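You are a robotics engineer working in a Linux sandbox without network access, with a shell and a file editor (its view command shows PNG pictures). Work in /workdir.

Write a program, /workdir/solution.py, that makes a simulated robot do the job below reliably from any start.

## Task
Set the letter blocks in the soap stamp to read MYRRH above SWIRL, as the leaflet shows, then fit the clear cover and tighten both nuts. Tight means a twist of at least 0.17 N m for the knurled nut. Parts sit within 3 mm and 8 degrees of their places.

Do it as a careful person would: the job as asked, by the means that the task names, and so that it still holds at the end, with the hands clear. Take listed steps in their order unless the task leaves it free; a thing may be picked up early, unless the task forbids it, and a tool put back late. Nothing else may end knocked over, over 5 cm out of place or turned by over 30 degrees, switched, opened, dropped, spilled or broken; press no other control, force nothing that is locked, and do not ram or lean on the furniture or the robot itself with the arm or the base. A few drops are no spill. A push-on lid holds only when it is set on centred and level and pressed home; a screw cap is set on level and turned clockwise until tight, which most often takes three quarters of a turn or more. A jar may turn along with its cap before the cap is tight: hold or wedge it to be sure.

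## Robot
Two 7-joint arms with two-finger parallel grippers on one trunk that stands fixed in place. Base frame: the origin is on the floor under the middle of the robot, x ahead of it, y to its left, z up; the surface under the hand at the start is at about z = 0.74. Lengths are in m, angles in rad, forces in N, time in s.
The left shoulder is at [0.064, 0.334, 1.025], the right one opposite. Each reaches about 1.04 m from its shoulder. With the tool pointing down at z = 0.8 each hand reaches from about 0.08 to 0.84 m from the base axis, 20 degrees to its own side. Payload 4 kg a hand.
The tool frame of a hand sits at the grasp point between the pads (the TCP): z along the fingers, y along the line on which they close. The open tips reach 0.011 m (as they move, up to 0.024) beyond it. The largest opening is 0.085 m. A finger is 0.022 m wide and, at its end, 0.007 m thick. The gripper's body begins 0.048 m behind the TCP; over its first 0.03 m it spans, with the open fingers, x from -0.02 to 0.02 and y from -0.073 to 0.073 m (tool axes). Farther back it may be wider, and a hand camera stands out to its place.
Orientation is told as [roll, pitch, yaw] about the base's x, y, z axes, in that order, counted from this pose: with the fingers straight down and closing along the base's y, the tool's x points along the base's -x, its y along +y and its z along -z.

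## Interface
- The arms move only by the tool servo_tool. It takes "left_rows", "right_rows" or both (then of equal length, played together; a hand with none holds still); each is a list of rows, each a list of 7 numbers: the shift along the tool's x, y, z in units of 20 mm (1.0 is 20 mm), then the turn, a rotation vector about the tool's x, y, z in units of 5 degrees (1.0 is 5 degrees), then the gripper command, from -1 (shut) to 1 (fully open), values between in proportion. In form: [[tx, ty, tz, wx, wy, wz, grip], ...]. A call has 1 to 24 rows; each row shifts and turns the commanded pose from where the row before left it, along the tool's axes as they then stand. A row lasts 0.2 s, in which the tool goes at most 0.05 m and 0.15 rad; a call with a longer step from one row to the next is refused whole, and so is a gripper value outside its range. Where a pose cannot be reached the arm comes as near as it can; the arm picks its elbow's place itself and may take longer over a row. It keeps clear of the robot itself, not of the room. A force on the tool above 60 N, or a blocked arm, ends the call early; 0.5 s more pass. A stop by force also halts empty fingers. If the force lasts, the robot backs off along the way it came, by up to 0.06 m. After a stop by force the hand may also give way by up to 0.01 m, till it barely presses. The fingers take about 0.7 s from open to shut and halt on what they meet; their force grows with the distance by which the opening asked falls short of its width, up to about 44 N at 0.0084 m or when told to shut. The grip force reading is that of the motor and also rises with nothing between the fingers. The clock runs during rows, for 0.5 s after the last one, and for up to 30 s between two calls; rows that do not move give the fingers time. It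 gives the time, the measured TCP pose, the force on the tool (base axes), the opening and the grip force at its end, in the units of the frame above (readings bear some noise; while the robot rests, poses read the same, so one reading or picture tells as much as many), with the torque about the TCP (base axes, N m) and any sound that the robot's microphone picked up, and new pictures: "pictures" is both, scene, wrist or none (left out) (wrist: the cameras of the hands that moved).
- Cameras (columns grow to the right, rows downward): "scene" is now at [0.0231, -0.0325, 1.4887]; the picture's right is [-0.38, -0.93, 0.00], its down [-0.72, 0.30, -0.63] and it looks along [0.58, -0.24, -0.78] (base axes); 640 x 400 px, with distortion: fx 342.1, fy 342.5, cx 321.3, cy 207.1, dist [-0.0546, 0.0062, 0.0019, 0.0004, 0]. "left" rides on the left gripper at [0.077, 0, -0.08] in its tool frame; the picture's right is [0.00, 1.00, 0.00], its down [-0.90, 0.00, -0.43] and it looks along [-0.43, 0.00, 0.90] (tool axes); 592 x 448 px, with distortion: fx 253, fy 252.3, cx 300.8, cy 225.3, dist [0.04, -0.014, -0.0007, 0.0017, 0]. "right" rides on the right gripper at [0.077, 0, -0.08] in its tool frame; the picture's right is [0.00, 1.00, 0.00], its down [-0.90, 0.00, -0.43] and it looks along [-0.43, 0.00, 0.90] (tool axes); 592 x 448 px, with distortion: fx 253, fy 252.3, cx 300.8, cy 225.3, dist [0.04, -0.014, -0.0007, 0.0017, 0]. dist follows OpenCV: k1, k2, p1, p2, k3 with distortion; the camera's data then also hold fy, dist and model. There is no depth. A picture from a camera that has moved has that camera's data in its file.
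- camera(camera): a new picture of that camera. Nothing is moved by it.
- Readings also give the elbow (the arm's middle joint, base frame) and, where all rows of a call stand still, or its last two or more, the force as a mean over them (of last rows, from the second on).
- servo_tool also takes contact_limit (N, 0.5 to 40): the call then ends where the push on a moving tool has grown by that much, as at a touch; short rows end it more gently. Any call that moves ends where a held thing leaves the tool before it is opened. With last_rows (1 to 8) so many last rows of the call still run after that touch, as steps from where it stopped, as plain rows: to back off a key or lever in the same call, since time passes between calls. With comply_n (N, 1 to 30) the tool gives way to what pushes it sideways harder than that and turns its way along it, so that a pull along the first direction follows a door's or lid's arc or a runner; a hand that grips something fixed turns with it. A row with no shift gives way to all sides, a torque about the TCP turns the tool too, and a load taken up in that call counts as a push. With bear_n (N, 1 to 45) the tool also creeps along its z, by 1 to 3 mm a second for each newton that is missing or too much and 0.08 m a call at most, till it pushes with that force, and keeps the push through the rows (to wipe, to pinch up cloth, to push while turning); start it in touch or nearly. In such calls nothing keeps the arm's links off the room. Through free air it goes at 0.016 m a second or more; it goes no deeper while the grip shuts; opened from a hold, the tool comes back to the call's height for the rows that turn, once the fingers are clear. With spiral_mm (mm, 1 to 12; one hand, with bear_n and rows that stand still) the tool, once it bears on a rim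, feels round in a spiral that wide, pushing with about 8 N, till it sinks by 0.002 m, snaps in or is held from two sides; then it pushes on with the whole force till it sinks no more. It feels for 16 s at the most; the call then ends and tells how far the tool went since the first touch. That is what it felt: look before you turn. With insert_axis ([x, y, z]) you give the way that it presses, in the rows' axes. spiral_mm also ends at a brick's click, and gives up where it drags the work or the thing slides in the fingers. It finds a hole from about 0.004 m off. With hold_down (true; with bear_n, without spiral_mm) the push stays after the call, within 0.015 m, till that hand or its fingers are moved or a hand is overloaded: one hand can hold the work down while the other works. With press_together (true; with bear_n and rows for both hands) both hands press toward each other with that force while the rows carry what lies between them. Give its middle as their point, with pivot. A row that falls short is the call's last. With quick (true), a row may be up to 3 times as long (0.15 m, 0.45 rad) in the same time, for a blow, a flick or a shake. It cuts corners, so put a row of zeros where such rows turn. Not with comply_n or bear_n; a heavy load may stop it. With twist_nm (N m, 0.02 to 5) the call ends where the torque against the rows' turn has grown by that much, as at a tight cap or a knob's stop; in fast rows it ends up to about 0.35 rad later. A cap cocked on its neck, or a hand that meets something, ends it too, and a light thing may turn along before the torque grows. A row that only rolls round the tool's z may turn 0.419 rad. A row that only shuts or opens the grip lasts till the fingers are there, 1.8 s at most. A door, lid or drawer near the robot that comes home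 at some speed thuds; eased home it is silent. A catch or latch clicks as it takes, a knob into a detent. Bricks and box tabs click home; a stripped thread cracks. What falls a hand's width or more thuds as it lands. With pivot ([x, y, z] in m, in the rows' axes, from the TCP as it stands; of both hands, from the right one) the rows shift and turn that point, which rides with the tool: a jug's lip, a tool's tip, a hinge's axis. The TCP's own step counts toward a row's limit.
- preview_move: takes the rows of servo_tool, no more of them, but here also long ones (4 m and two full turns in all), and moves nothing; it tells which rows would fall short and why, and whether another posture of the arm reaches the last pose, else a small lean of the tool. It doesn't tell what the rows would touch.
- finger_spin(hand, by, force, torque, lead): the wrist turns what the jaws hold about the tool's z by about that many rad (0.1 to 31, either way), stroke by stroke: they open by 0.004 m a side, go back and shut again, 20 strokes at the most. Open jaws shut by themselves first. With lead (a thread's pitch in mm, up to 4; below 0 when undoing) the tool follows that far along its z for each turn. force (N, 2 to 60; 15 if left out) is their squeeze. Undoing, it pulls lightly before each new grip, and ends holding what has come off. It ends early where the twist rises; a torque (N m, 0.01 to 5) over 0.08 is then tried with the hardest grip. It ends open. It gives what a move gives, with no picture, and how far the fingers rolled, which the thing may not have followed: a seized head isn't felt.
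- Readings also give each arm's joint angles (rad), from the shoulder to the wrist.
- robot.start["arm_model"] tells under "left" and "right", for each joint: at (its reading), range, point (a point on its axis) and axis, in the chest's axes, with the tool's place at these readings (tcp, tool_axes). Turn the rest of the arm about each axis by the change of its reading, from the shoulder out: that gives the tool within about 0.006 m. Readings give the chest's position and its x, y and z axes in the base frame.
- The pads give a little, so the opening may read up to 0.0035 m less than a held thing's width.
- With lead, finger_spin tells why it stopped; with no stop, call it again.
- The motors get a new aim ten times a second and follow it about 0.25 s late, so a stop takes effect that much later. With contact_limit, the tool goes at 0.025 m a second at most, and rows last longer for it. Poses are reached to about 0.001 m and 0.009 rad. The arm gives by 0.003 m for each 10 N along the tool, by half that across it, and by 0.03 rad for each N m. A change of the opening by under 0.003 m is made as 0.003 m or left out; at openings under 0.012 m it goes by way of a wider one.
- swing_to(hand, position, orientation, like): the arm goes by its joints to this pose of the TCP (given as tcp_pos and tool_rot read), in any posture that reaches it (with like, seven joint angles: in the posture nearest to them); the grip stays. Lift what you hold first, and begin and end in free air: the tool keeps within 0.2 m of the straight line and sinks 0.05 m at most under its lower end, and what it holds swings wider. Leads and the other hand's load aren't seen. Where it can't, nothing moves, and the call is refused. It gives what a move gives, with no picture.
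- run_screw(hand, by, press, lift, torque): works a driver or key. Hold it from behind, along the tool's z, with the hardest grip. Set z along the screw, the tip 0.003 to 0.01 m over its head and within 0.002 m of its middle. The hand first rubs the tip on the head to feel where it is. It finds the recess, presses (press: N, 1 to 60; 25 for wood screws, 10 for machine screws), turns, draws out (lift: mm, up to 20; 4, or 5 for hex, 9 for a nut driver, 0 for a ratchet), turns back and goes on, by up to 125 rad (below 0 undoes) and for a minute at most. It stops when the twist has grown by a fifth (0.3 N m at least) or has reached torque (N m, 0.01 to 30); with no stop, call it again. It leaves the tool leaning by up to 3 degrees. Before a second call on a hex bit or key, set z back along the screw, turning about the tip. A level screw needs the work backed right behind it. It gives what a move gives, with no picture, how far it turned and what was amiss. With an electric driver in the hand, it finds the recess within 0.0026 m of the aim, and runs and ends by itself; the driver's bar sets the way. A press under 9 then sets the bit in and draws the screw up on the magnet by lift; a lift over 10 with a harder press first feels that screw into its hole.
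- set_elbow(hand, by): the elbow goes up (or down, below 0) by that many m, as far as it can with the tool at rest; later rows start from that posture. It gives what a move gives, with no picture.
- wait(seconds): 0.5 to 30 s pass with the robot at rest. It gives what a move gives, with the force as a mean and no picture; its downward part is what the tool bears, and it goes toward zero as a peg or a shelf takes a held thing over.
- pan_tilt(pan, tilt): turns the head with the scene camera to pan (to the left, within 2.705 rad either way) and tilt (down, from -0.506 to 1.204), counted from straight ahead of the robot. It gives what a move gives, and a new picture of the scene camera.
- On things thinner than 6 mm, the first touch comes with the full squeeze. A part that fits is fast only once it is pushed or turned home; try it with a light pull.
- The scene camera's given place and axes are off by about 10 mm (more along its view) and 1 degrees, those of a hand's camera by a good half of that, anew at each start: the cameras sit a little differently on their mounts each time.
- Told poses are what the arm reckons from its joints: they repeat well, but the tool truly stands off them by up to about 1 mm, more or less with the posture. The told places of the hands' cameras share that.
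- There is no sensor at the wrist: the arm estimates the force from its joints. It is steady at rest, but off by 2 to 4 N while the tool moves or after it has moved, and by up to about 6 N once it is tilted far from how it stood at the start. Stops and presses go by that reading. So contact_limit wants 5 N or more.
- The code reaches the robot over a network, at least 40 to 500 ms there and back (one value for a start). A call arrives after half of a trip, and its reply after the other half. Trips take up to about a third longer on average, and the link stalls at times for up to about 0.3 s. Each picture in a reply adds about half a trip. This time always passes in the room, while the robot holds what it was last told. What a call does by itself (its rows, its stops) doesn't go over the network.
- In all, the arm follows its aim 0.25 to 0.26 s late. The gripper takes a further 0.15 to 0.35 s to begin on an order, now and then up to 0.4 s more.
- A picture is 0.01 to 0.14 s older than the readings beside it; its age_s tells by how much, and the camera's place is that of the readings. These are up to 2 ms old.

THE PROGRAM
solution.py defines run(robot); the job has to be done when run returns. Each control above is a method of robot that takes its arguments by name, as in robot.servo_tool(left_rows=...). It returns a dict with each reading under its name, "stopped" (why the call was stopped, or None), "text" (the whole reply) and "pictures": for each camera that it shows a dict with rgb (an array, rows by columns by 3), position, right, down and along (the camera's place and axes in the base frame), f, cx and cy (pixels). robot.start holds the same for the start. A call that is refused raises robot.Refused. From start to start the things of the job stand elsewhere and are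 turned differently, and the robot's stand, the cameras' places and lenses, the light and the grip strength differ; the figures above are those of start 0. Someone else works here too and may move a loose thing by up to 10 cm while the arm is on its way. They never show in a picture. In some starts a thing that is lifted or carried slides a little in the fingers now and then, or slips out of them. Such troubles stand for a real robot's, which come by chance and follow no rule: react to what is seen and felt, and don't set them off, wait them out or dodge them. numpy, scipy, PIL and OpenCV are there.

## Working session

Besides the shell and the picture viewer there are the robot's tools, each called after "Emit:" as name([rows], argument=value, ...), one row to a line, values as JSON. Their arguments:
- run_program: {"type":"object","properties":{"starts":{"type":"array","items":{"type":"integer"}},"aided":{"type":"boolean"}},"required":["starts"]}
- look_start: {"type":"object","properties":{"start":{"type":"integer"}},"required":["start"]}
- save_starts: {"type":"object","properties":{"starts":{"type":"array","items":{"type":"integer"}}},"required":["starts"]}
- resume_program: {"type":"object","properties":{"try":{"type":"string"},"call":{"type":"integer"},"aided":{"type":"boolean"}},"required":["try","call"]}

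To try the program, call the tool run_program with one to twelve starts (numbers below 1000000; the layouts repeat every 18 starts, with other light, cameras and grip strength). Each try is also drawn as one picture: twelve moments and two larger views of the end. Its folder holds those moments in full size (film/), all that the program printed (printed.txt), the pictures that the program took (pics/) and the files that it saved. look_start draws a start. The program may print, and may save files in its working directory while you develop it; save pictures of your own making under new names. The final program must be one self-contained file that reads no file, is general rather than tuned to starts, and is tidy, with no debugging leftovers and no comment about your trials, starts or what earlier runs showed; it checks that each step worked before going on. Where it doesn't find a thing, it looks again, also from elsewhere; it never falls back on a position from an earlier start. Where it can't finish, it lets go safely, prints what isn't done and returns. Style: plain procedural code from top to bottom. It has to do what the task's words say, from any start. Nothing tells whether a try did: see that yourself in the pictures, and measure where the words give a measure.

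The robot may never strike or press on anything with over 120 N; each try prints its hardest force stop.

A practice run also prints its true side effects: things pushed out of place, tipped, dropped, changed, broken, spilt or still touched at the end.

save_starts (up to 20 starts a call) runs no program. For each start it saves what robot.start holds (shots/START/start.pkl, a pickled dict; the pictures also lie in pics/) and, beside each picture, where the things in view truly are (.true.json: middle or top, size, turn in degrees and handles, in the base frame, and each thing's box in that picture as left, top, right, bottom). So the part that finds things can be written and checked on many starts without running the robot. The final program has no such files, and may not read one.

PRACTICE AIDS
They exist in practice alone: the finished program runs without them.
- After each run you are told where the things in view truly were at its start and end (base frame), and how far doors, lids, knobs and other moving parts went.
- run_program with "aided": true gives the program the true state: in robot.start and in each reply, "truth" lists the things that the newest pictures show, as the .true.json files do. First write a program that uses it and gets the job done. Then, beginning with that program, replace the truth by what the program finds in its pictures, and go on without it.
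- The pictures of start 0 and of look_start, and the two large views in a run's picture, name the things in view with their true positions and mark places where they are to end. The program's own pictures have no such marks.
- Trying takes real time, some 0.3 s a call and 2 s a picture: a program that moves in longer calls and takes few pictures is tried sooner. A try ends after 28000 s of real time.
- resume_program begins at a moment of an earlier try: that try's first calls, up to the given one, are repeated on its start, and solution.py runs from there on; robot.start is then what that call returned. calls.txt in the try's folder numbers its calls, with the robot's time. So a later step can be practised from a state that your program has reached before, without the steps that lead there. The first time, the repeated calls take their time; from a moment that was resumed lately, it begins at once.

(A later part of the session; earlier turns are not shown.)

```bash
cd /workdir; cat src/p3.py src/p4.py
```

```text
# ---------------------------------------------------------------- matching shapes

def peak_offset(before, peak, after):
    """Where a parabola through three evenly spaced values peaks, from the middle one."""
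    bend = before - 2 * peak + after
    return float(np.clip((before - after) / (2 * bend), -0.5, 0.5)) if bend < 0 else 0.0


def best_match(view, image, pattern, guess, reach, turns, cell):
    """Shifts and turns a pattern on its level. Gives the best correlation and the place for it.

    pattern(place) draws the thing as seen from above in its own axes, with pixels of size cell.
    """
    results = []
    for turn in turns:
        place = guess[0], about_z(turn) @ guess[1]
        drawing = pattern(place)
        steps = round(reach / cell)
        grid = plane_grid((drawing.shape[1] // 2 + steps) * cell, (drawing.shape[0] // 2 + steps) * cell, cell)
        scores = cv2.matchTemplate(rectify(view, image, to_base(place, grid)), drawing, cv2.TM_CCOEFF_NORMED)
        row, column = np.unravel_index(scores.argmax(), scores.shape)
        padded = np.pad(scores, 1, mode="reflect")
        x = column - steps + peak_offset(*padded[row + 1, column:column + 3])
        y = steps - row - peak_offset(*padded[row:row + 3, column + 1])
        results.append((float(scores.max()), to_base(place, [x * cell, y * cell, 0])))
    scores = [score for score, _ in results]
    best = int(np.argmax(scores))
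    between = peak_offset(*scores[best - 1:best + 2]) if 0 < best < len(turns) - 1 else 0.0
    turn = np.interp(best + between, range(len(turns)), turns)
    return scores[best], (results[best][1], about_z(turn) @ guess[1])


def silhouette(view, place, parts, half_length, half_width, cell):
    """Convex parts, each with its shade, drawn where the camera sees them on the level of place."""
    canvas = np.zeros(plane_grid(half_length, half_width, cell).shape[:2], np.uint8)
    middle = np.array(canvas.shape[::-1]) // 2
    eye = to_local(place, view["position"])
    for solid, shade in parts:
        rays = to_local(place, solid) - eye
        flat = eye[:2] - rays[:, :2] * eye[2] / np.minimum(rays[:, 2:], -0.01)
        corners = np.round((flat * [1, -1] / cell + middle) * 16).astype(np.int32)
        cv2.fillConvexPoly(canvas, cv2.convexHull(corners), 255 * shade, cv2.LINE_AA, 4)
    return smooth(canvas / 255, 1.0)


def patches(view, material, level, least_area, most_area, known=()):
    """The patches of a material that have such an area, as places on this level with x along their length.

    What lies behind the known solids is left out.
    """
    cell, kernel = 1.5 * MM, np.ones((3, 3), np.uint8)
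    below = np.r_[on_level(view, view["centre"] - [0, 60], level)[:2], level]
    half = min(0.32, 1.3 * (view["position"][2] - level))
    grid = plane_grid(half, half, cell) + below
    mask = (rectify(view, materials(view)[material] * (1 - hidden_mask(view, known)), grid) > 0.5).astype(np.uint8)
    mask = cv2.morphologyEx(cv2.morphologyEx(mask, cv2.MORPH_CLOSE, kernel), cv2.MORPH_OPEN, kernel)
    _, labels, stats, _ = cv2.connectedComponentsWithStats(mask)
    found = [grid[labels == label] for label in range(1, len(stats))
             if least_area < stats[label, 4] * cell ** 2 < most_area]
    return [(points.mean(0), about_z(heading(np.linalg.eigh(np.cov(points.T))[1][:, 2])))
            for points in found if not behind_leaflet(view, points.mean(0))]


def fully_seen(view, solids):
    """Whether these solids lie within the picture, and not behind the fingers."""
    inside = in_picture(view, project(view, np.vstack(solids))).all()
    return inside and not (solids_mask(view, solids) & hidden_mask(view)).any()


# ---------------------------------------------------------------- the leaflets

def paper_rim(view):
    """Points of the table's level along the lower rim of the paper that hangs into the picture."""
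    paper = cv2.morphologyEx((materials(view)["paper"] > 0.5).astype(np.uint8), cv2.MORPH_CLOSE,
                             np.ones((7, 7), np.uint8))
    _, labels, stats, _ = cv2.connectedComponentsWithStats(paper)
    paper = np.isin(labels, 1 + np.flatnonzero((stats[1:, 1] < 3) & (stats[1:, 4] > 400)))
    rim = [on_level(view, (column, np.flatnonzero(paper[:, column])[-1] + 1), TABLE)
           for column in range(0, paper.shape[1], 2) if paper[:, column].any()]
    return [point for point in rim if abs(point[1] - view["position"][1]) < 0.27]


def find_leaflets(views):
    """Each leaflet as the place of the middle of its foot, with x outward, and its half length."""
    points, leaflets = np.array([point for view in views for point in paper_rim(view)]), []
    while len(points) > 12:
        lines = []
        for angle in np.radians(np.arange(-12, 12.1, 0.5)):
            depths = points @ about_z(angle)[:, 0]
            near = np.abs(depths[:, None] - depths) < 3 * MM
            lines.append((near.sum(1).max(), angle, near[near.sum(1).argmax()]))
        _, angle, on_line = max(lines, key=lambda line: line[0])
        local = points @ about_z(angle)
        along = np.sort(local[on_line, 1])
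        run = max(np.split(along, np.flatnonzero(np.diff(along) > 0.05) + 1), key=len)
        if len(run) < 12 or run[-1] - run[0] < 0.03:
            break
        middle = about_z(angle) @ [np.median(local[on_line, 0]), (run[0] + run[-1]) / 2, TABLE]
        leaflets.append(((middle, about_z(angle)), (run[-1] - run[0]) / 2))
        points = points[(local[:, 1] < run[0] - 0.09) | (local[:, 1] > run[-1] + 0.09)]
    return leaflets


def leaflet_clearance(points):
    """How far each point stays from the leaning leaflets; below 0 it lies behind one."""
    clearance = np.ones(len(points))
    for foot, half_length in state.leaflets:
        x, y, z = to_local(foot, points).T
        ahead = z * math.sin(LEAFLET_LEAN) - x * math.cos(LEAFLET_LEAN)
        clearance = np.minimum(clearance, np.maximum(ahead, np.abs(y) - half_length))
    return clearance


def behind_leaflet(view, point):
    """Whether the ray to this point meets a leaflet, so that what it shows is only printed."""
    ray = (point - view["position"]) * (view["position"][2] - TABLE) / (view["position"][2] - point[2])
    return (leaflet_clearance(view["position"] + np.linspace(0, 1, 30)[:, None] * ray) < 0).any()


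# ---------------------------------------------------------------- finding the body, and the camera by it

def body_parts(body):
    sockets = [to_base(body, rectangle(SOCKET_LENGTH, SOCKET_WIDTH) + socket) for socket in SOCKETS]
    return [(body_slab(body, 12 * MM), 1)] + [(solid, 0) for solid in sockets + body_solids(body)]


def match_body(view, guess, reach, turns):
    """Looks for the body around a guess. Gives its place, the share of its edges that fit, and these."""
    teal = materials(view)["teal"]
    for cell, reach, turns in ((2 * MM, reach, turns), (1 * MM, 4 * MM, range(-6, 7, 2))):
        _, guess = best_match(view, teal, lambda place: silhouette(
            view, place, body_parts(place), 0.088, 0.052, cell), guess, reach, np.radians(turns), cell)
    return fit_body(view, right_way_round(view, guess))


def right_way_round(view, body):
    """The body's two ends are alike: the blocks that are set tell which is which, else its last place."""
    def fitness(place):
        reads = [match_face(view, seat_place(place, slot), TEXT[slot], 2 * MM, [0])[0] for slot in state.filled]
        kept = place[1][:, 0] @ state.body[1][:, 0] > 0 if state.body else 0
        return sum(read > 0.78 for read in reads) + kept / 2

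    return max((body, (body[0], about_z(math.pi) @ body[1])), key=fitness)


def find_body(views):
    """The body's place in the view that shows it best, or None."""
    best, most = None, 50
    for view in views:
        for patch in patches(view, "teal", TABLE + BODY_HEIGHT, 0.002, 0.02):
            body, share, edges = match_body(view, patch, 0.03, range(0, 360 if state.filled else 180, 8))
            if share > 0.45 and share * len(edges[0]) > most:
                best, most = body, share * len(edges[0])
    return best


def calibrate(views, body):
    """Finds the errors and the body's place that best explain these views of it. True if they do it well."""
    fits = [match_body(view, body, 0.02, range(-9, 10, 3)) for view in views]
    seen = [(view, edges) for view, (_, share, edges) in zip(views, fits) if share > 0.5]
    if len(seen) < 3:
        return False

    def place_of(values):
        return level_place(values[7], values[8], TABLE + BODY_HEIGHT, values[9])

    def misfits(values):
        parts = [edge_errors(aim_view(view, values), place_of(values), edges) for view, edges in seen]
        return np.concatenate(parts + [values[:3] / 0.006, values[3:6] / 0.01, values[6:7] / 0.001])

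    values = solve(misfits, np.r_[state.errors, body[0][:2], heading(body[1][:, 0])], scale=1.0)
    log("calibrate", len(seen), np.median(np.abs(misfits(values))).round(2))
    if np.median(np.abs(misfits(values))) < 0.5:
        state.errors, state.body, state.calibrated = values[:7], place_of(values), True
    return state.calibrated


# ---------------------------------------------------------------- finding blocks, nuts and the cover

def make_thing(kind, place, score=1.0, letter="", rest="upright"):
    return SimpleNamespace(kind=kind, place=place, score=score, letter=letter, rest=rest)


def moved(thing, place):
    return SimpleNamespace(**{**vars(thing), "place": place})


@functools.lru_cache(maxsize=None)
def face_drawing(letters, blur):
    """A block's top with the mean of these letters over the red bar, blurred by tenths of a millimetre."""
    face = np.ones((161, 131, 3), np.float32)
    for letter in letters:
        ink = np.zeros(face.shape[:2], np.uint8)
        stroke = np.array(STROKES[letter]) * [10, -10] + [65, 80]
        cv2.polylines(ink, [np.round(stroke).astype(np.int32)], False, 1, 15)
        face -= 0.72 * ink[..., None] / len(letters)
    face[139:156, 13:118] = [0.67, 0.25, 0.23]
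    return cv2.GaussianBlur(face, (0, 0), blur, borderType=cv2.BORDER_REPLICATE)[::5, ::5].copy()


def match_face(view, guess, letters, reach, turns):
    blur = round(0.9 * np.linalg.norm(guess[0] - view["position"]) / view["focal"][0] / (0.1 * MM))
    return best_match(view, view["rgb"], lambda _: face_drawing(letters, blur), guess, reach,
                      np.radians(turns), 0.5 * MM)


def read_block(view, guess):
    """The upright block near this place, or None."""
    score, place = match_face(view, guess, "".join(STROKES), 2.5 * MM, range(-12, 13, 6))
    if score < 0.45:
        return None
    letter = max(STROKES, key=lambda letter: match_face(view, place, letter, 1.5 * MM, (-4, 0, 4))[0])
    score, place = match_face(view, place, letter, 1.5 * MM, range(-8, 9, 2))
    return make_thing("block", place, score, letter) if score > 0.82 else None


def small_spots(view, image, level, least, most_area):
    """The small spots where the image stands out by more than least: middle and heading of each."""
    image = cv2.morphologyEx(smooth(image, 0.8), cv2.MORPH_TOPHAT, np.ones((17, 17), np.uint8))
    mask = image > np.maximum(least, 0.55 * cv2.dilate(image, np.ones((5, 5), np.uint8)))
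    _, labels, stats, middles = cv2.connectedComponentsWithStats((mask & (hidden_mask(view) == 0)).astype(np.uint8))
    spots = []
    for label in range(1, len(stats)):
        point = on_level(view, middles[label], level)
        pixel_size = (point - view["position"]) @ view["axes"][:, 2] / view["focal"][0]
        if stats[label, 4] >= 5 and stats[label, 4] * pixel_size ** 2 < most_area and in_range(view, point):
            along = np.linalg.eigh(np.cov(np.nonzero(labels == label)[::-1]))[1][:, 1]
            spots.append((point, heading(on_level(view, middles[label] + along, level) - point)))
    return spots


def in_range(view, point):
    """Whether the camera is near enough and steep enough over this point to tell what stands there."""
    height = view["position"][2] - point[2]
    return flat_distance(point, view["position"]) < min(1.15 * height, 0.22) and not behind_leaflet(view, point)


def find_upright_blocks(view):
    red, green, _ = cv2.split(view["rgb"])
    redness = (red - green).clip(0) / cv2.dilate(smooth(green, 1), np.ones((7, 7), np.uint8)).clip(0.5)
    blocks = []
    for bar, yaw in small_spots(view, redness, TABLE + BLOCK_HEIGHT, 0.09, 70 * MM ** 2):
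        for axes in (about_z(yaw), about_z(yaw + math.pi)):
            blocks.append(read_block(view, (bar + BAR_OFFSET * axes[:, 1], axes)))
    return strongest([block for block in blocks if block])


def best_of(things):
    return max(things, key=lambda thing: thing.score)


def strongest(things):
    """Of things that claim the same spot, only the one that matches best."""
    kept = []
    for thing in sorted(things, key=lambda thing: -thing.score):
        if all(flat_distance(thing.place[0], other.place[0]) > 12 * MM for other in kept):
            kept.append(thing)
    return kept


def nut_solids(place):
    return [to_base(place, drum(NUT_RADIUS, (0, -KNURL_HEIGHT))),
            to_base(place, drum(BOSS_RADIUS, (-KNURL_HEIGHT, -NUT_HEIGHT)))]


def hull_marks(view, solid):
    """Pixels along the outline of a convex solid, and the outward normal at each."""
    hull = cv2.convexHull(project(view, solid).astype(np.float32))[:, 0]
    pixels, directions = polygon_marks(cv2.approxPolyDP(hull, 0.3, True)[:, 0], 1.5)
    return pixels, directions[:, ::-1] * [1, -1]


def nut_marks(view, nut):
    """The marks along a nut's outline and, counting double, round its bore if that faces the camera."""
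    solids, top = solids_of(nut), own_place(nut)
    pixels, normals = join_marks([hull_marks(view, solid) for solid in solids])
    outer = sample(solids_mask(view, solids), pixels + 2 * normals) == 0
    eye = to_local(top, view["position"]) + NUT_HEIGHT / 2 * UP
    bore = hull_marks(view, to_base(top, drum(BORE_RADIUS, (0 if eye[2] > 0 else -NUT_HEIGHT,))))
    return join_marks([(pixels[outer], normals[outer])] + [bore] * 2 * int(abs(eye[2]) > 0.25 * np.linalg.norm(eye)))


def match_nut(view, hidden, nut, turn, reach):
    """The nut, turned so and shifted within reach to where most of its marks show as the edges of something dark."""
    nut = moved(nut, (nut.place[0], about_z(turn) @ nut.place[1]))
    pixels, normals = nut_marks(view, nut)
    visible = in_picture(view, pixels) & (sample(hidden, pixels) == 0)
    origins = (nut.place[0] + reach * plane_grid(1, 1, 1 / 12)).reshape(-1, 3)
    pixels = pixels + (project(view, origins) - project(view, nut.place[0]))[:, None]
    inner, outer = (remap(materials(view)["darkness"], pixels + side * normals) for side in (-1.2, 1.2))
    shares = ramp(inner - outer, 0.03, 0.3) @ visible / max(visible.sum(), 0.75 * len(visible))
    return make_thing("nut", (origins[shares.argmax()], nut.place[1]), shares.max(), rest=nut.rest)


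def read_nut(view, hidden, point, is_bore):
    """The nut near this point, or None. Where the picture leaves it open how it rests, it counts as upright."""
    nuts = []
    for rest in ("upright", *RESTS["nut"]):
        nut = on_the_table(make_thing("nut", (point, np.eye(3)), rest=rest))
        if rest in ("cone", "rim"):
            nut = best_of(match_nut(view, hidden, nut, turn, 12 * MM) for turn in turns_round(24))
            nuts.append(best_of(match_nut(view, hidden, nut, turn, 2 * MM) for turn in np.radians(range(-9, 10, 3))))
        else:
            nuts.append(match_nut(view, hidden, nut, 0.0, 0.0 if is_bore else 9 * MM))
    nuts[0].score += 0.1
    best = best_of(nuts)
    best.score > 0.62 and log("nut", best.place[0].round(4), best.rest, round(np.degrees(heading(best.place[1][:, 0]))), [round(float(n.score), 2) for n in nuts])
    least = 0.83 if not is_bore else 0.65 if best.rest == "upright" else 0.77
    return best if best.score > least else None


def find_bores(view):
    """The middles of the round holes in grey things that are as high as a nut."""
    darkness, bores = materials(view)["darkness"], []
    round_hole = smooth(np.linalg.norm(plane_grid(5.5 * MM, 5.5 * MM, 0.25 * MM), axis=2) > BORE_RADIUS, 3)
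    for spot, _ in small_spots(view, darkness, TABLE + NUT_HEIGHT, 0.25, 80 * MM ** 2):
        score, (bore, _) = best_match(view, -darkness, lambda _: round_hole, (spot, np.eye(3)), 2 * MM, [0], 0.25 * MM)
        ring, middle = (rectify(view, view["rgb"], bore + drum(radius, (0,))[None])[0] for radius in (6 * MM, MM))
        if score > 0.6 and middle.mean() / 0.65 < np.median(ring) < 0.9 and np.ptp(ring.mean(0)) < 0.25 * ring.mean():
            bores.append(bore)
    return bores


def find_nuts(view, known):
    """The nuts in sight, apart from the known solids: those whose bores show, then other dark patches."""
    hidden = hidden_mask(view, known)
    nuts = list(filter(None, (read_nut(view, hidden, bore, True) for bore in find_bores(view))))
    known = known + [solid for nut in nuts for solid in solids_of(nut)]
    for point, _ in patches(view, "dark", TABLE + 10 * MM, 1.5e-4, 1.5e-3, known):
        nuts.append(read_nut(view, hidden, point, False) if in_sight(view, point) else None)
    return strongest([nut for nut in nuts if nut])


def cover_solids(place):
    """The handle with its rounded edges, and the plate."""
    half, round_off = np.array([HANDLE_LENGTH, HANDLE_WIDTH, HANDLE_HEIGHT]) / 2, 2 * MM
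    handle = np.vstack([box(*np.outer(half - round_off * (1 - axis), [-1, 1])) for axis in np.eye(3)])
    plate = box((-COVER_LENGTH / 2, COVER_LENGTH / 2), (-COVER_WIDTH / 2, COVER_WIDTH / 2), (0, -COVER_THICKNESS))
    return [to_base(place, handle + half * UP), to_base(place, plate)]


def fit_plate(view, guess):
    """Refines the cover's place on the faint outline of its plate; None if that does not show."""
    tint, hidden = smooth(tealness(view), 0.8), hidden_mask(view, cover_solids(guess)[:1])
    points, directions = polygon_marks(rectangle(COVER_LENGTH, COVER_WIDTH), 3 * MM, 3 * MM)
    facing = ((to_local(guess, view["position"]) - points) * np.cross(directions, UP)).sum(1) > 0
    marks = points - COVER_THICKNESS * facing[:, None] * UP, directions
    cover = guess
    for reach in (10, 6, 3, 2):
        edges, visible = find_edges(view, tint, cover, marks, reach, hidden, 0.008)
        if len(edges[0]) < 30:
            return None
        x, y, yaw = solve(lambda v: np.r_[edge_errors(view, level_place(v[0], v[1], guess[0][2], v[2]), edges),
                                          (v[:2] - guess[0][:2]) / MM],
                          np.r_[cover[0][:2], heading(cover[1][:, 0])])
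        cover = level_place(x, y, guess[0][2], yaw)
    return cover if (np.abs(edge_errors(view, cover, edges)) < 1).sum() > 0.4 * visible else None


def match_handle(view, guess, reach, turns):
    """How well the cover's wooden handle shows near this place of the cover, and where."""
    for cell, reach, turns in ((1.5 * MM, reach, turns), (0.5 * MM, 3 * MM, range(-9, 10, 3))):
        score, guess = best_match(view, materials(view)["wood"], lambda place: silhouette(
            view, place, [(cover_solids(place)[0], 1)], 0.045, 0.036, cell), guess, reach, np.radians(turns), cell)
    return score, guess


def find_covers(view):
    covers = []
    for patch in patches(view, "wood", TABLE + COVER_THICKNESS + HANDLE_HEIGHT / 2, 3e-4, 2e-3):
        if in_range(view, patch[0]):
            score, place = match_handle(view, raised(patch, -HANDLE_HEIGHT / 2), 6 * MM, range(0, 180, 10))
            covers.append(make_thing("cover", score > 0.8 and fit_plate(view, place), score))
    return [cover for cover in covers if cover.place]


def own_place(thing):
    """The place of a thing's top. The place that is kept of a fallen part is level, amid its head or knurl."""
    if thing.rest == "upright":
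        return thing.place
    lean, turn = np.radians(RESTS[thing.kind][thing.rest])
    axes = thing.place[1] @ about_y(lean) @ about_z(turn)
    return thing.place[0] + (HEAD_HEIGHT if thing.kind == "block" else KNURL_HEIGHT) / 2 * axes[:, 2], axes


def solids_of(thing):
    """Convex pieces that make up a thing."""
    if thing.kind == "body":
        return ([body_slab(thing.place, BODY_HEIGHT)] + body_solids(thing.place)
                + (cover_solids(cover_place(thing.place))[1:] if state.covered else []))
    return {"nut": nut_solids, "cover": cover_solids}.get(thing.kind, block_solids)(own_place(thing))


def on_the_table(thing):
    return moved(thing, raised(thing.place, TABLE - np.vstack(solids_of(thing))[:, 2].min()))


def corners_of(thing, tipping=np.eye(3)):
    """The corners of a thing in the axes of its own place, tipped so."""
    return np.vstack(solids_of(moved(thing, (np.zeros(3), tipping))))


def match_outline(view, block, reach, turns):
    """The block where, near its place, its outline best fits what looks like its material."""
    place = block.place
    for cell, reach, turns in ((1.5 * MM, reach, turns), (0.5 * MM, 2 * MM, range(-12, 13, 3))):
        score, place = best_match(view, materials(view)["cream"], lambda place: silhouette(
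            view, place, [(solid, 1) for solid in solids_of(moved(block, place))], 0.03, 0.024, cell),
            place, reach, np.radians(turns), cell)
    return make_thing("block", place, score, rest=block.rest)


def find_fallen_blocks(view, known):
    """The blocks in sight that have fallen over on the table, apart from the known solids."""
    blocks = []
    for place in patches(view, "cream", TABLE + 10 * MM, 1.5e-4, 1.3e-3, known):
        if in_sight(view, place[0]):
            guesses = [on_the_table(make_thing("block", place, rest=rest)) for rest in RESTS["block"]]
            blocks.append(best_of(match_outline(view, guess, 9 * MM, range(0, 360, 15)) for guess in guesses))
    return [block for block in blocks if block.score > 0.7]


def in_sight(view, point):
    """Whether a block or nut at this point of the table would show in this view."""
    foot = np.r_[point[:2], TABLE]
    return (in_range(view, foot + 1.3 * BLOCK_HEIGHT * UP) and flat_distance(foot, view["position"]) < 0.19
            and fully_seen(view, [foot + drum(17 * MM, (0, BLOCK_HEIGHT), 8)]))
```

```bash
cd /workdir; cat src/p5.py src/p7.py
```

```text
# ---------------------------------------------------------------- keeping track of the table

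MAP_CELL = 2.5 * MM
MAP = plane_grid(0.36, 0.62, MAP_CELL) + [0.6, -0.3, RACK_TOP]


def stamp():
    return make_thing("body", state.body)


def on_stamp(point):
    return (np.abs(to_local(state.body, point)[:2]) < [BODY_LENGTH / 2, BODY_WIDTH / 2]).all()


def map_cells(points):
    """The column and the row of the map for each point."""
    return np.round((np.asarray(points) - MAP[0, 0])[..., :2] * [1, -1] / MAP_CELL).astype(np.int32)


def note_racks(view):
    """Adds the wood in this view to the map, and outlines the racks: the wood that is wide enough for one."""
    in_view = (in_picture(view, project(view, MAP)) & (rectify(view, hidden_mask(view), MAP) == 0)
               & (np.linalg.norm(MAP - view["position"], axis=2) < 1.5 * (view["position"][2] - RACK_TOP)))
    state.wood[in_view] = rectify(view, materials(view)["wood"], MAP)[in_view] > 0.5
    wide = cv2.morphologyEx(state.wood, cv2.MORPH_CLOSE, np.ones((7, 7), np.uint8))
    wide = cv2.dilate(cv2.erode(wide, np.ones((19, 19), np.uint8)), np.ones((17, 17), np.uint8))
    state.racks = np.zeros_like(wide)
    for contour in cv2.findContours(wide, cv2.RETR_EXTERNAL, cv2.CHAIN_APPROX_SIMPLE)[0]:
        cv2.fillConvexPoly(state.racks, np.round(cv2.boxPoints(cv2.minAreaRect(contour))).astype(np.int32), 1)


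def on_rack(point):
    return sample(state.racks, map_cells([point]))[0] > 0


def on_table(thing):
    return not on_stamp(thing.place[0]) and not on_rack(thing.place[0])


def behind_studs(view, point):
    """Whether the ray to this point passes the top of a stud, so that what it shows may be a nut on that."""
    crossing = on_level(view, project(view, point), state.body[0][2] + NUT_SEAT)
    return any(flat_distance(crossing, nut_place(state.body, end)[0]) < NUT_RADIUS for end in (0, 1))


def known_solids():
    return [solid for thing in state.things + [stamp()] for solid in solids_of(thing)]


def parts_missing(kind):
    """How many of the parts of this kind that are still to be fitted are not known to stand upright on the table."""
    wanted = {"block": [letter for slot, letter in enumerate(TEXT) if slot not in state.filled],
              "cover": [""] * (not state.covered), "nut": [""] * (len(STUDS) - len(state.nutted))}[kind]
    known = [thing.letter for thing in state.things if thing.kind == kind and thing.rest == "upright"]
    return sum((Counter(wanted) - Counter(known)).values())


def note(view):
    """Brings the stamp's place, the racks and the loose things up to date. Gives the things in this view."""
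    state.body = find_body([view]) or state.body
    if state.load:
        return []
    note_racks(view)
    found = find_upright_blocks(view) + find_nuts(view, solids_of(stamp())) + find_covers(view)
    for thing in found:
        if thing.letter not in TEXT and not on_stamp(thing.place[0]):
            top = on_level(view, project(view, thing.place[0]), SPARE_TOP)
            thing.kind, thing.place = "spare", (top, thing.place[1])
    found = [thing for thing in found
             if (thing.kind == "spare" or on_table(thing)) and not behind_studs(view, thing.place[0])]
    kept = [old for old in state.things if (old.rest == "upright" or not in_sight(view, old.place[0]))
            and all(flat_distance(old.place[0], new.place[0]) > 14 * MM for new in found)]
    state.things = found + [old for old in kept if old.kind == "spare" or on_table(old)]
    fallen = list(filter(on_table, find_fallen_blocks(view, known_solids()))) if parts_missing("block") else []
    state.things += fallen
    return found + fallen


def forget(thing):
    state.things = [other for other in state.things if other is not thing]


def height_map(but, rack_height):
    """The height of all that stands on the table, but for one thing; 0 where the table is bare."""
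    things = [thing for thing in state.things if thing is not but] + ([] if but.kind == "body" else [stamp()])
    heights = np.zeros(MAP.shape[:2], np.float32)
    for solid in sorted((solid for thing in things for solid in solids_of(thing)), key=lambda s: s[:, 2].max()):
        cv2.fillConvexPoly(heights, cv2.convexHull(map_cells(solid)), solid[:, 2].max())
    return np.maximum(heights, state.racks * np.float32(rack_height))


def obstacles(near, but):
    """Points on the tops of all that stands near this point, but for one thing."""
    heights = height_map(but, RACK_TOP)
    points = np.c_[MAP[heights > 0][:, :2], heights[heights > 0]]
    return points[np.linalg.norm(points[:, :2] - near[:2], axis=1) < 0.22]


def survey_places(wider):
    """Tool places from which the camera sees the whole work area, the far row last."""
    rows = [(0.44, 0.0, (-0.07, -0.32, -0.57)), (0.58, 0.0, (-0.59, -0.32, -0.05)), (0.72, 0.22, (-0.04, -0.32, -0.59))]
    if wider:
        rows = [(0.33, 0.0, (-0.1, -0.45)), (0.46, 0.0, (-0.72, -0.45, -0.2, 0.07)),
                (0.62, 0.15, (0.07, -0.2, -0.45, -0.72)), (0.76, 0.5, (-0.68, -0.45, -0.2, 0.03))]
    return [(np.array([x, y, 0.92]), tool_frame(math.pi, lean)) for x, lean, ys in rows for y in ys]


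def look_over(point, aslant=0.0):
    """A view with the camera right above this point, or that far off it, or as near to that as the hand gets."""
    toward = heading(shoulder("right") - point)
    for short, lean, turn in itertools.product((aslant, -aslant, 0.07, -0.07, 0.12), (0.2, 0.45), (0.0, 0.8, -0.8)):
        rotation = tool_frame(toward + turn, lean)
        camera = np.r_[point[:2], TABLE + 0.21] + short * about_z(toward)[:, 0]
        if travel((camera - rotation @ CAMERA_MOUNT, rotation)):
            break
    return look()


def look_at(thing):
    """A view of where this thing should be. A nut is seen aslant, which tells its top from its foot."""
    return look_over(thing.place[0], 0.06 if thing.kind == "nut" else 0.0)


def search(have_it, hint):
    """Looks at the spot hinted at, then over the whole table from two sets of places, until it is found."""
    note(look_over(hint))
    for wider in (False, True):
        for place in sorted(survey_places(wider), key=lambda place: flat_distance(place[0] + [0.05, 0, 0], hint)):
            if have_it():
                return True
            state.looks_left -= 1
            if state.looks_left < 0:
                raise GiveUp("a part was not found, however often it was looked for")
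            if travel(place):
                note(look())
    return have_it()


def find_stamp():
    before = state.body
    if not search(lambda: state.body is not before, before[0]):
        raise GiveUp("the stamp was not found again")


def refit_body(view):
    """Finds the stamp in this view, or else elsewhere. True if it is about where it was thought to be."""
    before = state.body
    body, share, edges = match_body(view, before, 8 * MM, range(-6, 7, 3))
    log("refit", round(share, 2), len(edges[0]), np.round(apart(body, before), 4))
    if share < 0.45:
        find_stamp()
        return False
    state.body = body
    distance, angle = apart(body, before)
    return distance < 5 * MM and angle < 0.08


def views_of_body():
    """Views of the stamp from several sides."""
    toward, views = heading(shoulder("right") - state.body[0]), []
    for turn, lean in ((1.6, 0), (0, 0), (0, 0.45), (-1.6, 0), (1.3, 0.35), (-1.3, 0.35), (0.8, 0.2), (-0.8, 0.2)):
        if len(views) < 5 and travel(drawn_back((state.body[0], tool_frame(toward + turn, lean)), 0.09 + 0.05 * lean)):
            views.append(look())
    return views


def get_to_know_the_table():
    """Finds the leaflets and the stamp, calibrates the camera on the stamp, and notes all the loose things."""
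    for wider in (False, True, False, True):
        views = [look() for place in survey_places(wider) if travel(place)]
        state.leaflets = state.leaflets or find_leaflets(views[-3:])
        state.body = find_body(views)
        if state.body and calibrate(views_of_body(), state.body):
            body, views = state.body, [aim_view(view, state.errors) for view in views]
            state.leaflets = find_leaflets(views[-3:]) or state.leaflets
            for view in views:
                note(view)
            state.body = body
            return
    raise GiveUp("the stamp body was not found")


# ---------------------------------------------------------------- the blocks and the cover

def bring_over(goals_on):
    """Brings the load over one of its goals on the stamp. Gives the tool's place for the load to be home."""
    for _ in range(4):
        tools = [tool_for(goal) for goal in goals_on(state.body)]
        order = sorted(range(len(tools)), key=lambda index: apart(tools[index], tool_place())[1])
        index = next((index for index in order if carry(tools[index])), None)
        if index is None:
            raise Mishap("the stamp is out of reach")
        if refit_body(look()):
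            return tool_for(goals_on(state.body)[index])
    raise Mishap("the stamp does not keep its place")


def lower_home(tool, entry):
    """Lowers the load by touch, and feels round if it lands on the rim at that height. True if it is home.

    A load that has slid down in the fingers is home a few millimetres early.
    """
    def height():
        return tool_place()[0][2] - tool[0][2]

    early = min(entry - 1.5 * MM, 9 * MM)
    if glide(raised(tool, entry + 8 * MM), step=0.006, contact_limit=8):
        log("above", ((tool_place()[0] - state.aim["right"][0]) / MM).round(1))
        glide(raised(tool, -4 * MM), step=0.002, contact_limit=6)
    log("down", ((tool_place()[0] - tool[0]) / MM).round(1), state.reading["right_wrist_force"])
    if early < height() < entry + 8 * MM:
        servo("right", [still_row("right")] * 4, bear_n=8, spiral_mm=3)
        state.aim["right"] = tool_place()
        log("spiral", ((tool_place()[0] - tool[0]) / MM).round(1))
    return height() < early


def block_is_set(view, slot):
    seat = seat_place(state.body, slot)
    block = read_block(view, seat)
    log("check", slot, block and (block.letter, round(block.score, 2), (to_local(seat, block.place[0]) / MM).round(1)))
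    return block and block.letter == TEXT[slot] and np.all(np.array(apart(block.place, seat)) < [1.7 * MM, 0.12])


def proofread(view, slots):
    """Strikes off those slots whose blocks show neither in this view nor in one from straight above."""
    for slot in slots:
        if not block_is_set(view, slot):
            view = look_over(seat_place(state.body, slot)[0])
            refit_body(view)
            if not block_is_set(view, slot):
                state.filled.remove(slot)
                state.lost_at = seat_place(state.body, slot)[0]
                raise Mishap(f"the block {TEXT[slot]} does not sit in its socket")


def set_block(slot):
    def goals_on(body):
        return [seat_place(body, slot)]

    fetch("block", TEXT[slot], goals_on(state.body))
    if not lower_home(bring_over(goals_on), BLOCK_HEIGHT - HEAD_HEIGHT):
        raise Mishap("the block did not go into its socket")
    release()
    state.filled.append(slot)
    glide(raised(state.aim["right"], 0.016))
    view = look()
    refit_body(view)
    proofread(view, [slot])


def fit_cover():
    def goals_on(body):
        return [cover_place(body), cover_place((body[0], about_z(math.pi) @ body[1]))]

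    view = look_over(state.body[0])
    refit_body(view)
    proofread(view, range(len(TEXT)))
    fetch("cover", "", goals_on(state.body))
    if not lower_home(bring_over(goals_on), STUD_HEIGHT - COLLAR_HEIGHT):
        raise Mishap("the cover did not go over the studs")
    release()
    state.covered = True
    glide(raised(state.aim["right"], 0.05))
    if not cover_is_on(look()) and not cover_is_on(look_over(state.body[0])):
        state.covered, state.lost_at = False, state.body[0]
        raise Mishap("the cover does not sit on the stamp")


def cover_is_on(view):
    refit_body(view)
    score, place = match_handle(view, cover_place(state.body), 6 * MM, [0])
    log("cover", round(score, 2), (to_local(cover_place(state.body), place[0]) / MM).round(1), apart(place, cover_place(state.body))[1].round(2))
    return score > 0.7 and apart(place, cover_place(state.body))[0] < 3.5 * MM


# ---------------------------------------------------------------- the nuts

def two_hand_plan(body, end):
    """The left tool's place at the other end and the right tool's yaw for the nut of this end, or None.

    The hands have room for each other if the stamp lies across the table with this end to the right.
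    """
    near, far = nut_place(body, end)[0], nut_place(body, 1 - end)[0]
    if abs(heading(far - near) - math.pi / 2) > 0.4 or far[0] > 0.53 or far[1] < -0.3:
        return None
    left = raised(make_grasp(moved(stamp(), body), math.pi * (1 - end), -0.6, STUDS[0, 0]).tool, 2 * MM)
    if (hand_clearance(left, FULL_OPENING, obstacles(far, stamp())) < 5 * MM
            or find_posture("left", [drawn_back(left, 0.1), left]) is None):
        return None
    yaw = heading(far - near) - 0.6
    angles = find_posture("right", [(near + height * UP, tool_frame(yaw)) for height in (0.08, 0.015)])
    return (left, yaw) if angles is not None and -2.5 < angles[6] < 2.8 - SPIN_SWEEP else None


def move_stamp(end):
    """Lifts the stamp by its sides and lays it where both hands can work at this end."""
    for _ in range(4):
        if two_hand_plan(state.body, end):
            return
        grasp = best_grasp(stamp(), upright_grasps(stamp())) or any_grasp(stamp())
        if grasp is None:
            raise GiveUp("there is no room to take hold of the stamp")
        if take(stamp(), grasp):
            put_down(lambda place: two_hand_plan(place, end), wanted=(0.385, -0.22))
    raise Mishap("the stamp did not get to where both hands can work at it")


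def steady_stamp(left):
    """The left hand takes hold of the stamp's sides at this place of its tool."""
    if not (travel(drawn_back(left, 0.1), "left", then=[left]) and glide(drawn_back(left, 0.03), hand="left")
            and glide(left, hand="left", step=0.005, contact_limit=8)):
        raise Mishap("the left hand did not get to the stamp")
    set_opening(0.0, "left")
    log("left", opening("left"), state.reading["left_wrist_force"], state.reading["left_grasp_force"])
    if abs(opening("left") - BODY_WIDTH) > 3.5 * MM:
        raise Mishap("the left hand did not close on the stamp as it should")


def free_stamp():
    if state.aim["left"][0][2] < 0.95:
        set_opening(FULL_OPENING, "left")
        glide(drawn_back(state.aim["left"], 0.1), hand="left")
        park("left")


def spin(angle, torque):
    """Turns the nut with the fingers, clockwise if the angle is above 0. True if it ended at this torque."""
    reply = take_reading(state.robot.finger_spin(hand="right", by=angle, force=15, torque=torque,
                                                 lead=math.copysign(NUT_PITCH / MM, angle)))
    state.aim["right"], state.grip["right"] = tool_place(), 2 * opening() / FULL_OPENING - 1
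    log("spin", reply.get("fingers rolled"), reply["stopped"], tool_place()[0], joints("right")[6], opening())
    return "torque" in (reply["stopped"] or "")


def run_down(tool):
    """Spins the nut down, two turns at a time, from this place of the tool. True if it comes tight on the cover.

    A nut that is tight gets a harder twist on top, as far as the fingers' grip allows, and is then tried again.
    One that is tight after a few turns has jammed on the thread.
    """
    for turns in range(2, 14, 2):
        if spin(4 * math.pi, 1.1 * NUT_TORQUE):
            spin(0.5, 1.6 * NUT_TORQUE)
            if spin(0.5, 1.1 * NUT_TORQUE):
                return turns > 4
        if opening() < 2 * NUT_RADIUS:
            break
        glide(raised(tool, -min(turns * NUT_PITCH, NUT_START - NUT_SEAT)))
    return False


def unscrew():
    """Takes a nut that has not gone on well off its stud again, unless it has fallen off by itself."""
    for _ in range(8):
        if opening() < 2 * NUT_RADIUS - 3.5 * MM:
            return
        if opening() < 2 * NUT_RADIUS + 3.5 * MM:
            state.grip["right"], nut = -1.0, make_thing("nut", (np.zeros(3), np.eye(3)))
            pick_up(nut, inverse(make_grasp(nut, 0.0, 0.0).tool))
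            return
        spin(-4 * math.pi, 4 * NUT_TORQUE)
    raise GiveUp("a nut is stuck on its stud")


def tighten_nut():
    end = max((end for end in (0, 1) if end not in state.nutted), key=lambda end: -nut_place(state.body, end)[0][1])
    gather("nut")
    move_stamp(end)
    yaw = two_hand_plan(state.body, end)[1]

    def goals_on(body):
        return [(nut_place(body, end, NUT_START)[0], tool_frame(yaw) @ state.load.hold[1])]

    fetch("nut", "", [within(nut_place(state.body, end), level_place(0, 0, 0, turn)) for turn in range(6)])
    bring_over(goals_on)
    plan = two_hand_plan(state.body, end)
    if plan is None:
        raise Mishap("the stamp has been moved")
    steady_stamp(plan[0])
    if not refit_body(look()):
        raise Mishap("the stamp has moved")
    tool = tool_for(goals_on(state.body)[0])
    if not lower_home(tool, STUD_HEIGHT + NUT_HEIGHT - NUT_START):
        raise Mishap("the nut did not go onto the stud")
    state.load, state.lost_at = None, tool[0]
    if not run_down(tool):
        unscrew()
        raise Mishap("the nut did not come tight on the cover")
    state.nutted.append(end)
    rise()
    free_stamp()


# ---------------------------------------------------------------- the job

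def let_go():
    """Leaves both hands empty and raised."""
    free_stamp()
    if state.load:
        put_down()
    else:
        set_opening(max(opening() + 8 * MM, 0.03))
        rise()


def next_step():
    """The first thing that is still to do, and the function that does it; None if the job is done."""
    for slot, letter in enumerate(TEXT):
        if slot not in state.filled:
            return f"set {letter} in socket {slot + 1}", functools.partial(set_block, slot)
    if not state.covered:
        return "fit the cover", fit_cover
    if len(state.nutted) < len(STUDS):
        return f"tighten nut {len(state.nutted) + 1}", tighten_nut
    return None


def do_the_job():
    """Takes the steps in their order. After a mishap it clears up, looks again and goes on from what it sees."""
    tries, shaken = Counter(), False
    while next_step():
        name, step = next_step()
        tries[name] += 1
        if tries[name] > 8:
            raise GiveUp(f"it could not {name}")
        try:
            if shaken:
                let_go()
                if state.lost_at is not None:
                    note(look_over(state.lost_at))
                find_stamp()
            shaken = False
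            step()
        except (Mishap, state.robot.Refused) as mishap:
            print(f"Trying again to {name}: {mishap}.")
            shaken = True


def run(robot):
    begin(robot)
    try:
        park("left")
        get_to_know_the_table()
        do_the_job()
        print("Done: the stamp reads MYRRH above SWIRL, the cover is on and both nuts are tight.")
    except GiveUp as reason:
        print(f"Not done, as {reason}. Still to do: {next_step()[0]}, and the steps after it.")
        try:
            let_go()
        except Mishap as mishap:
            print(f"While letting go: {mishap}.")
    park("right")
```

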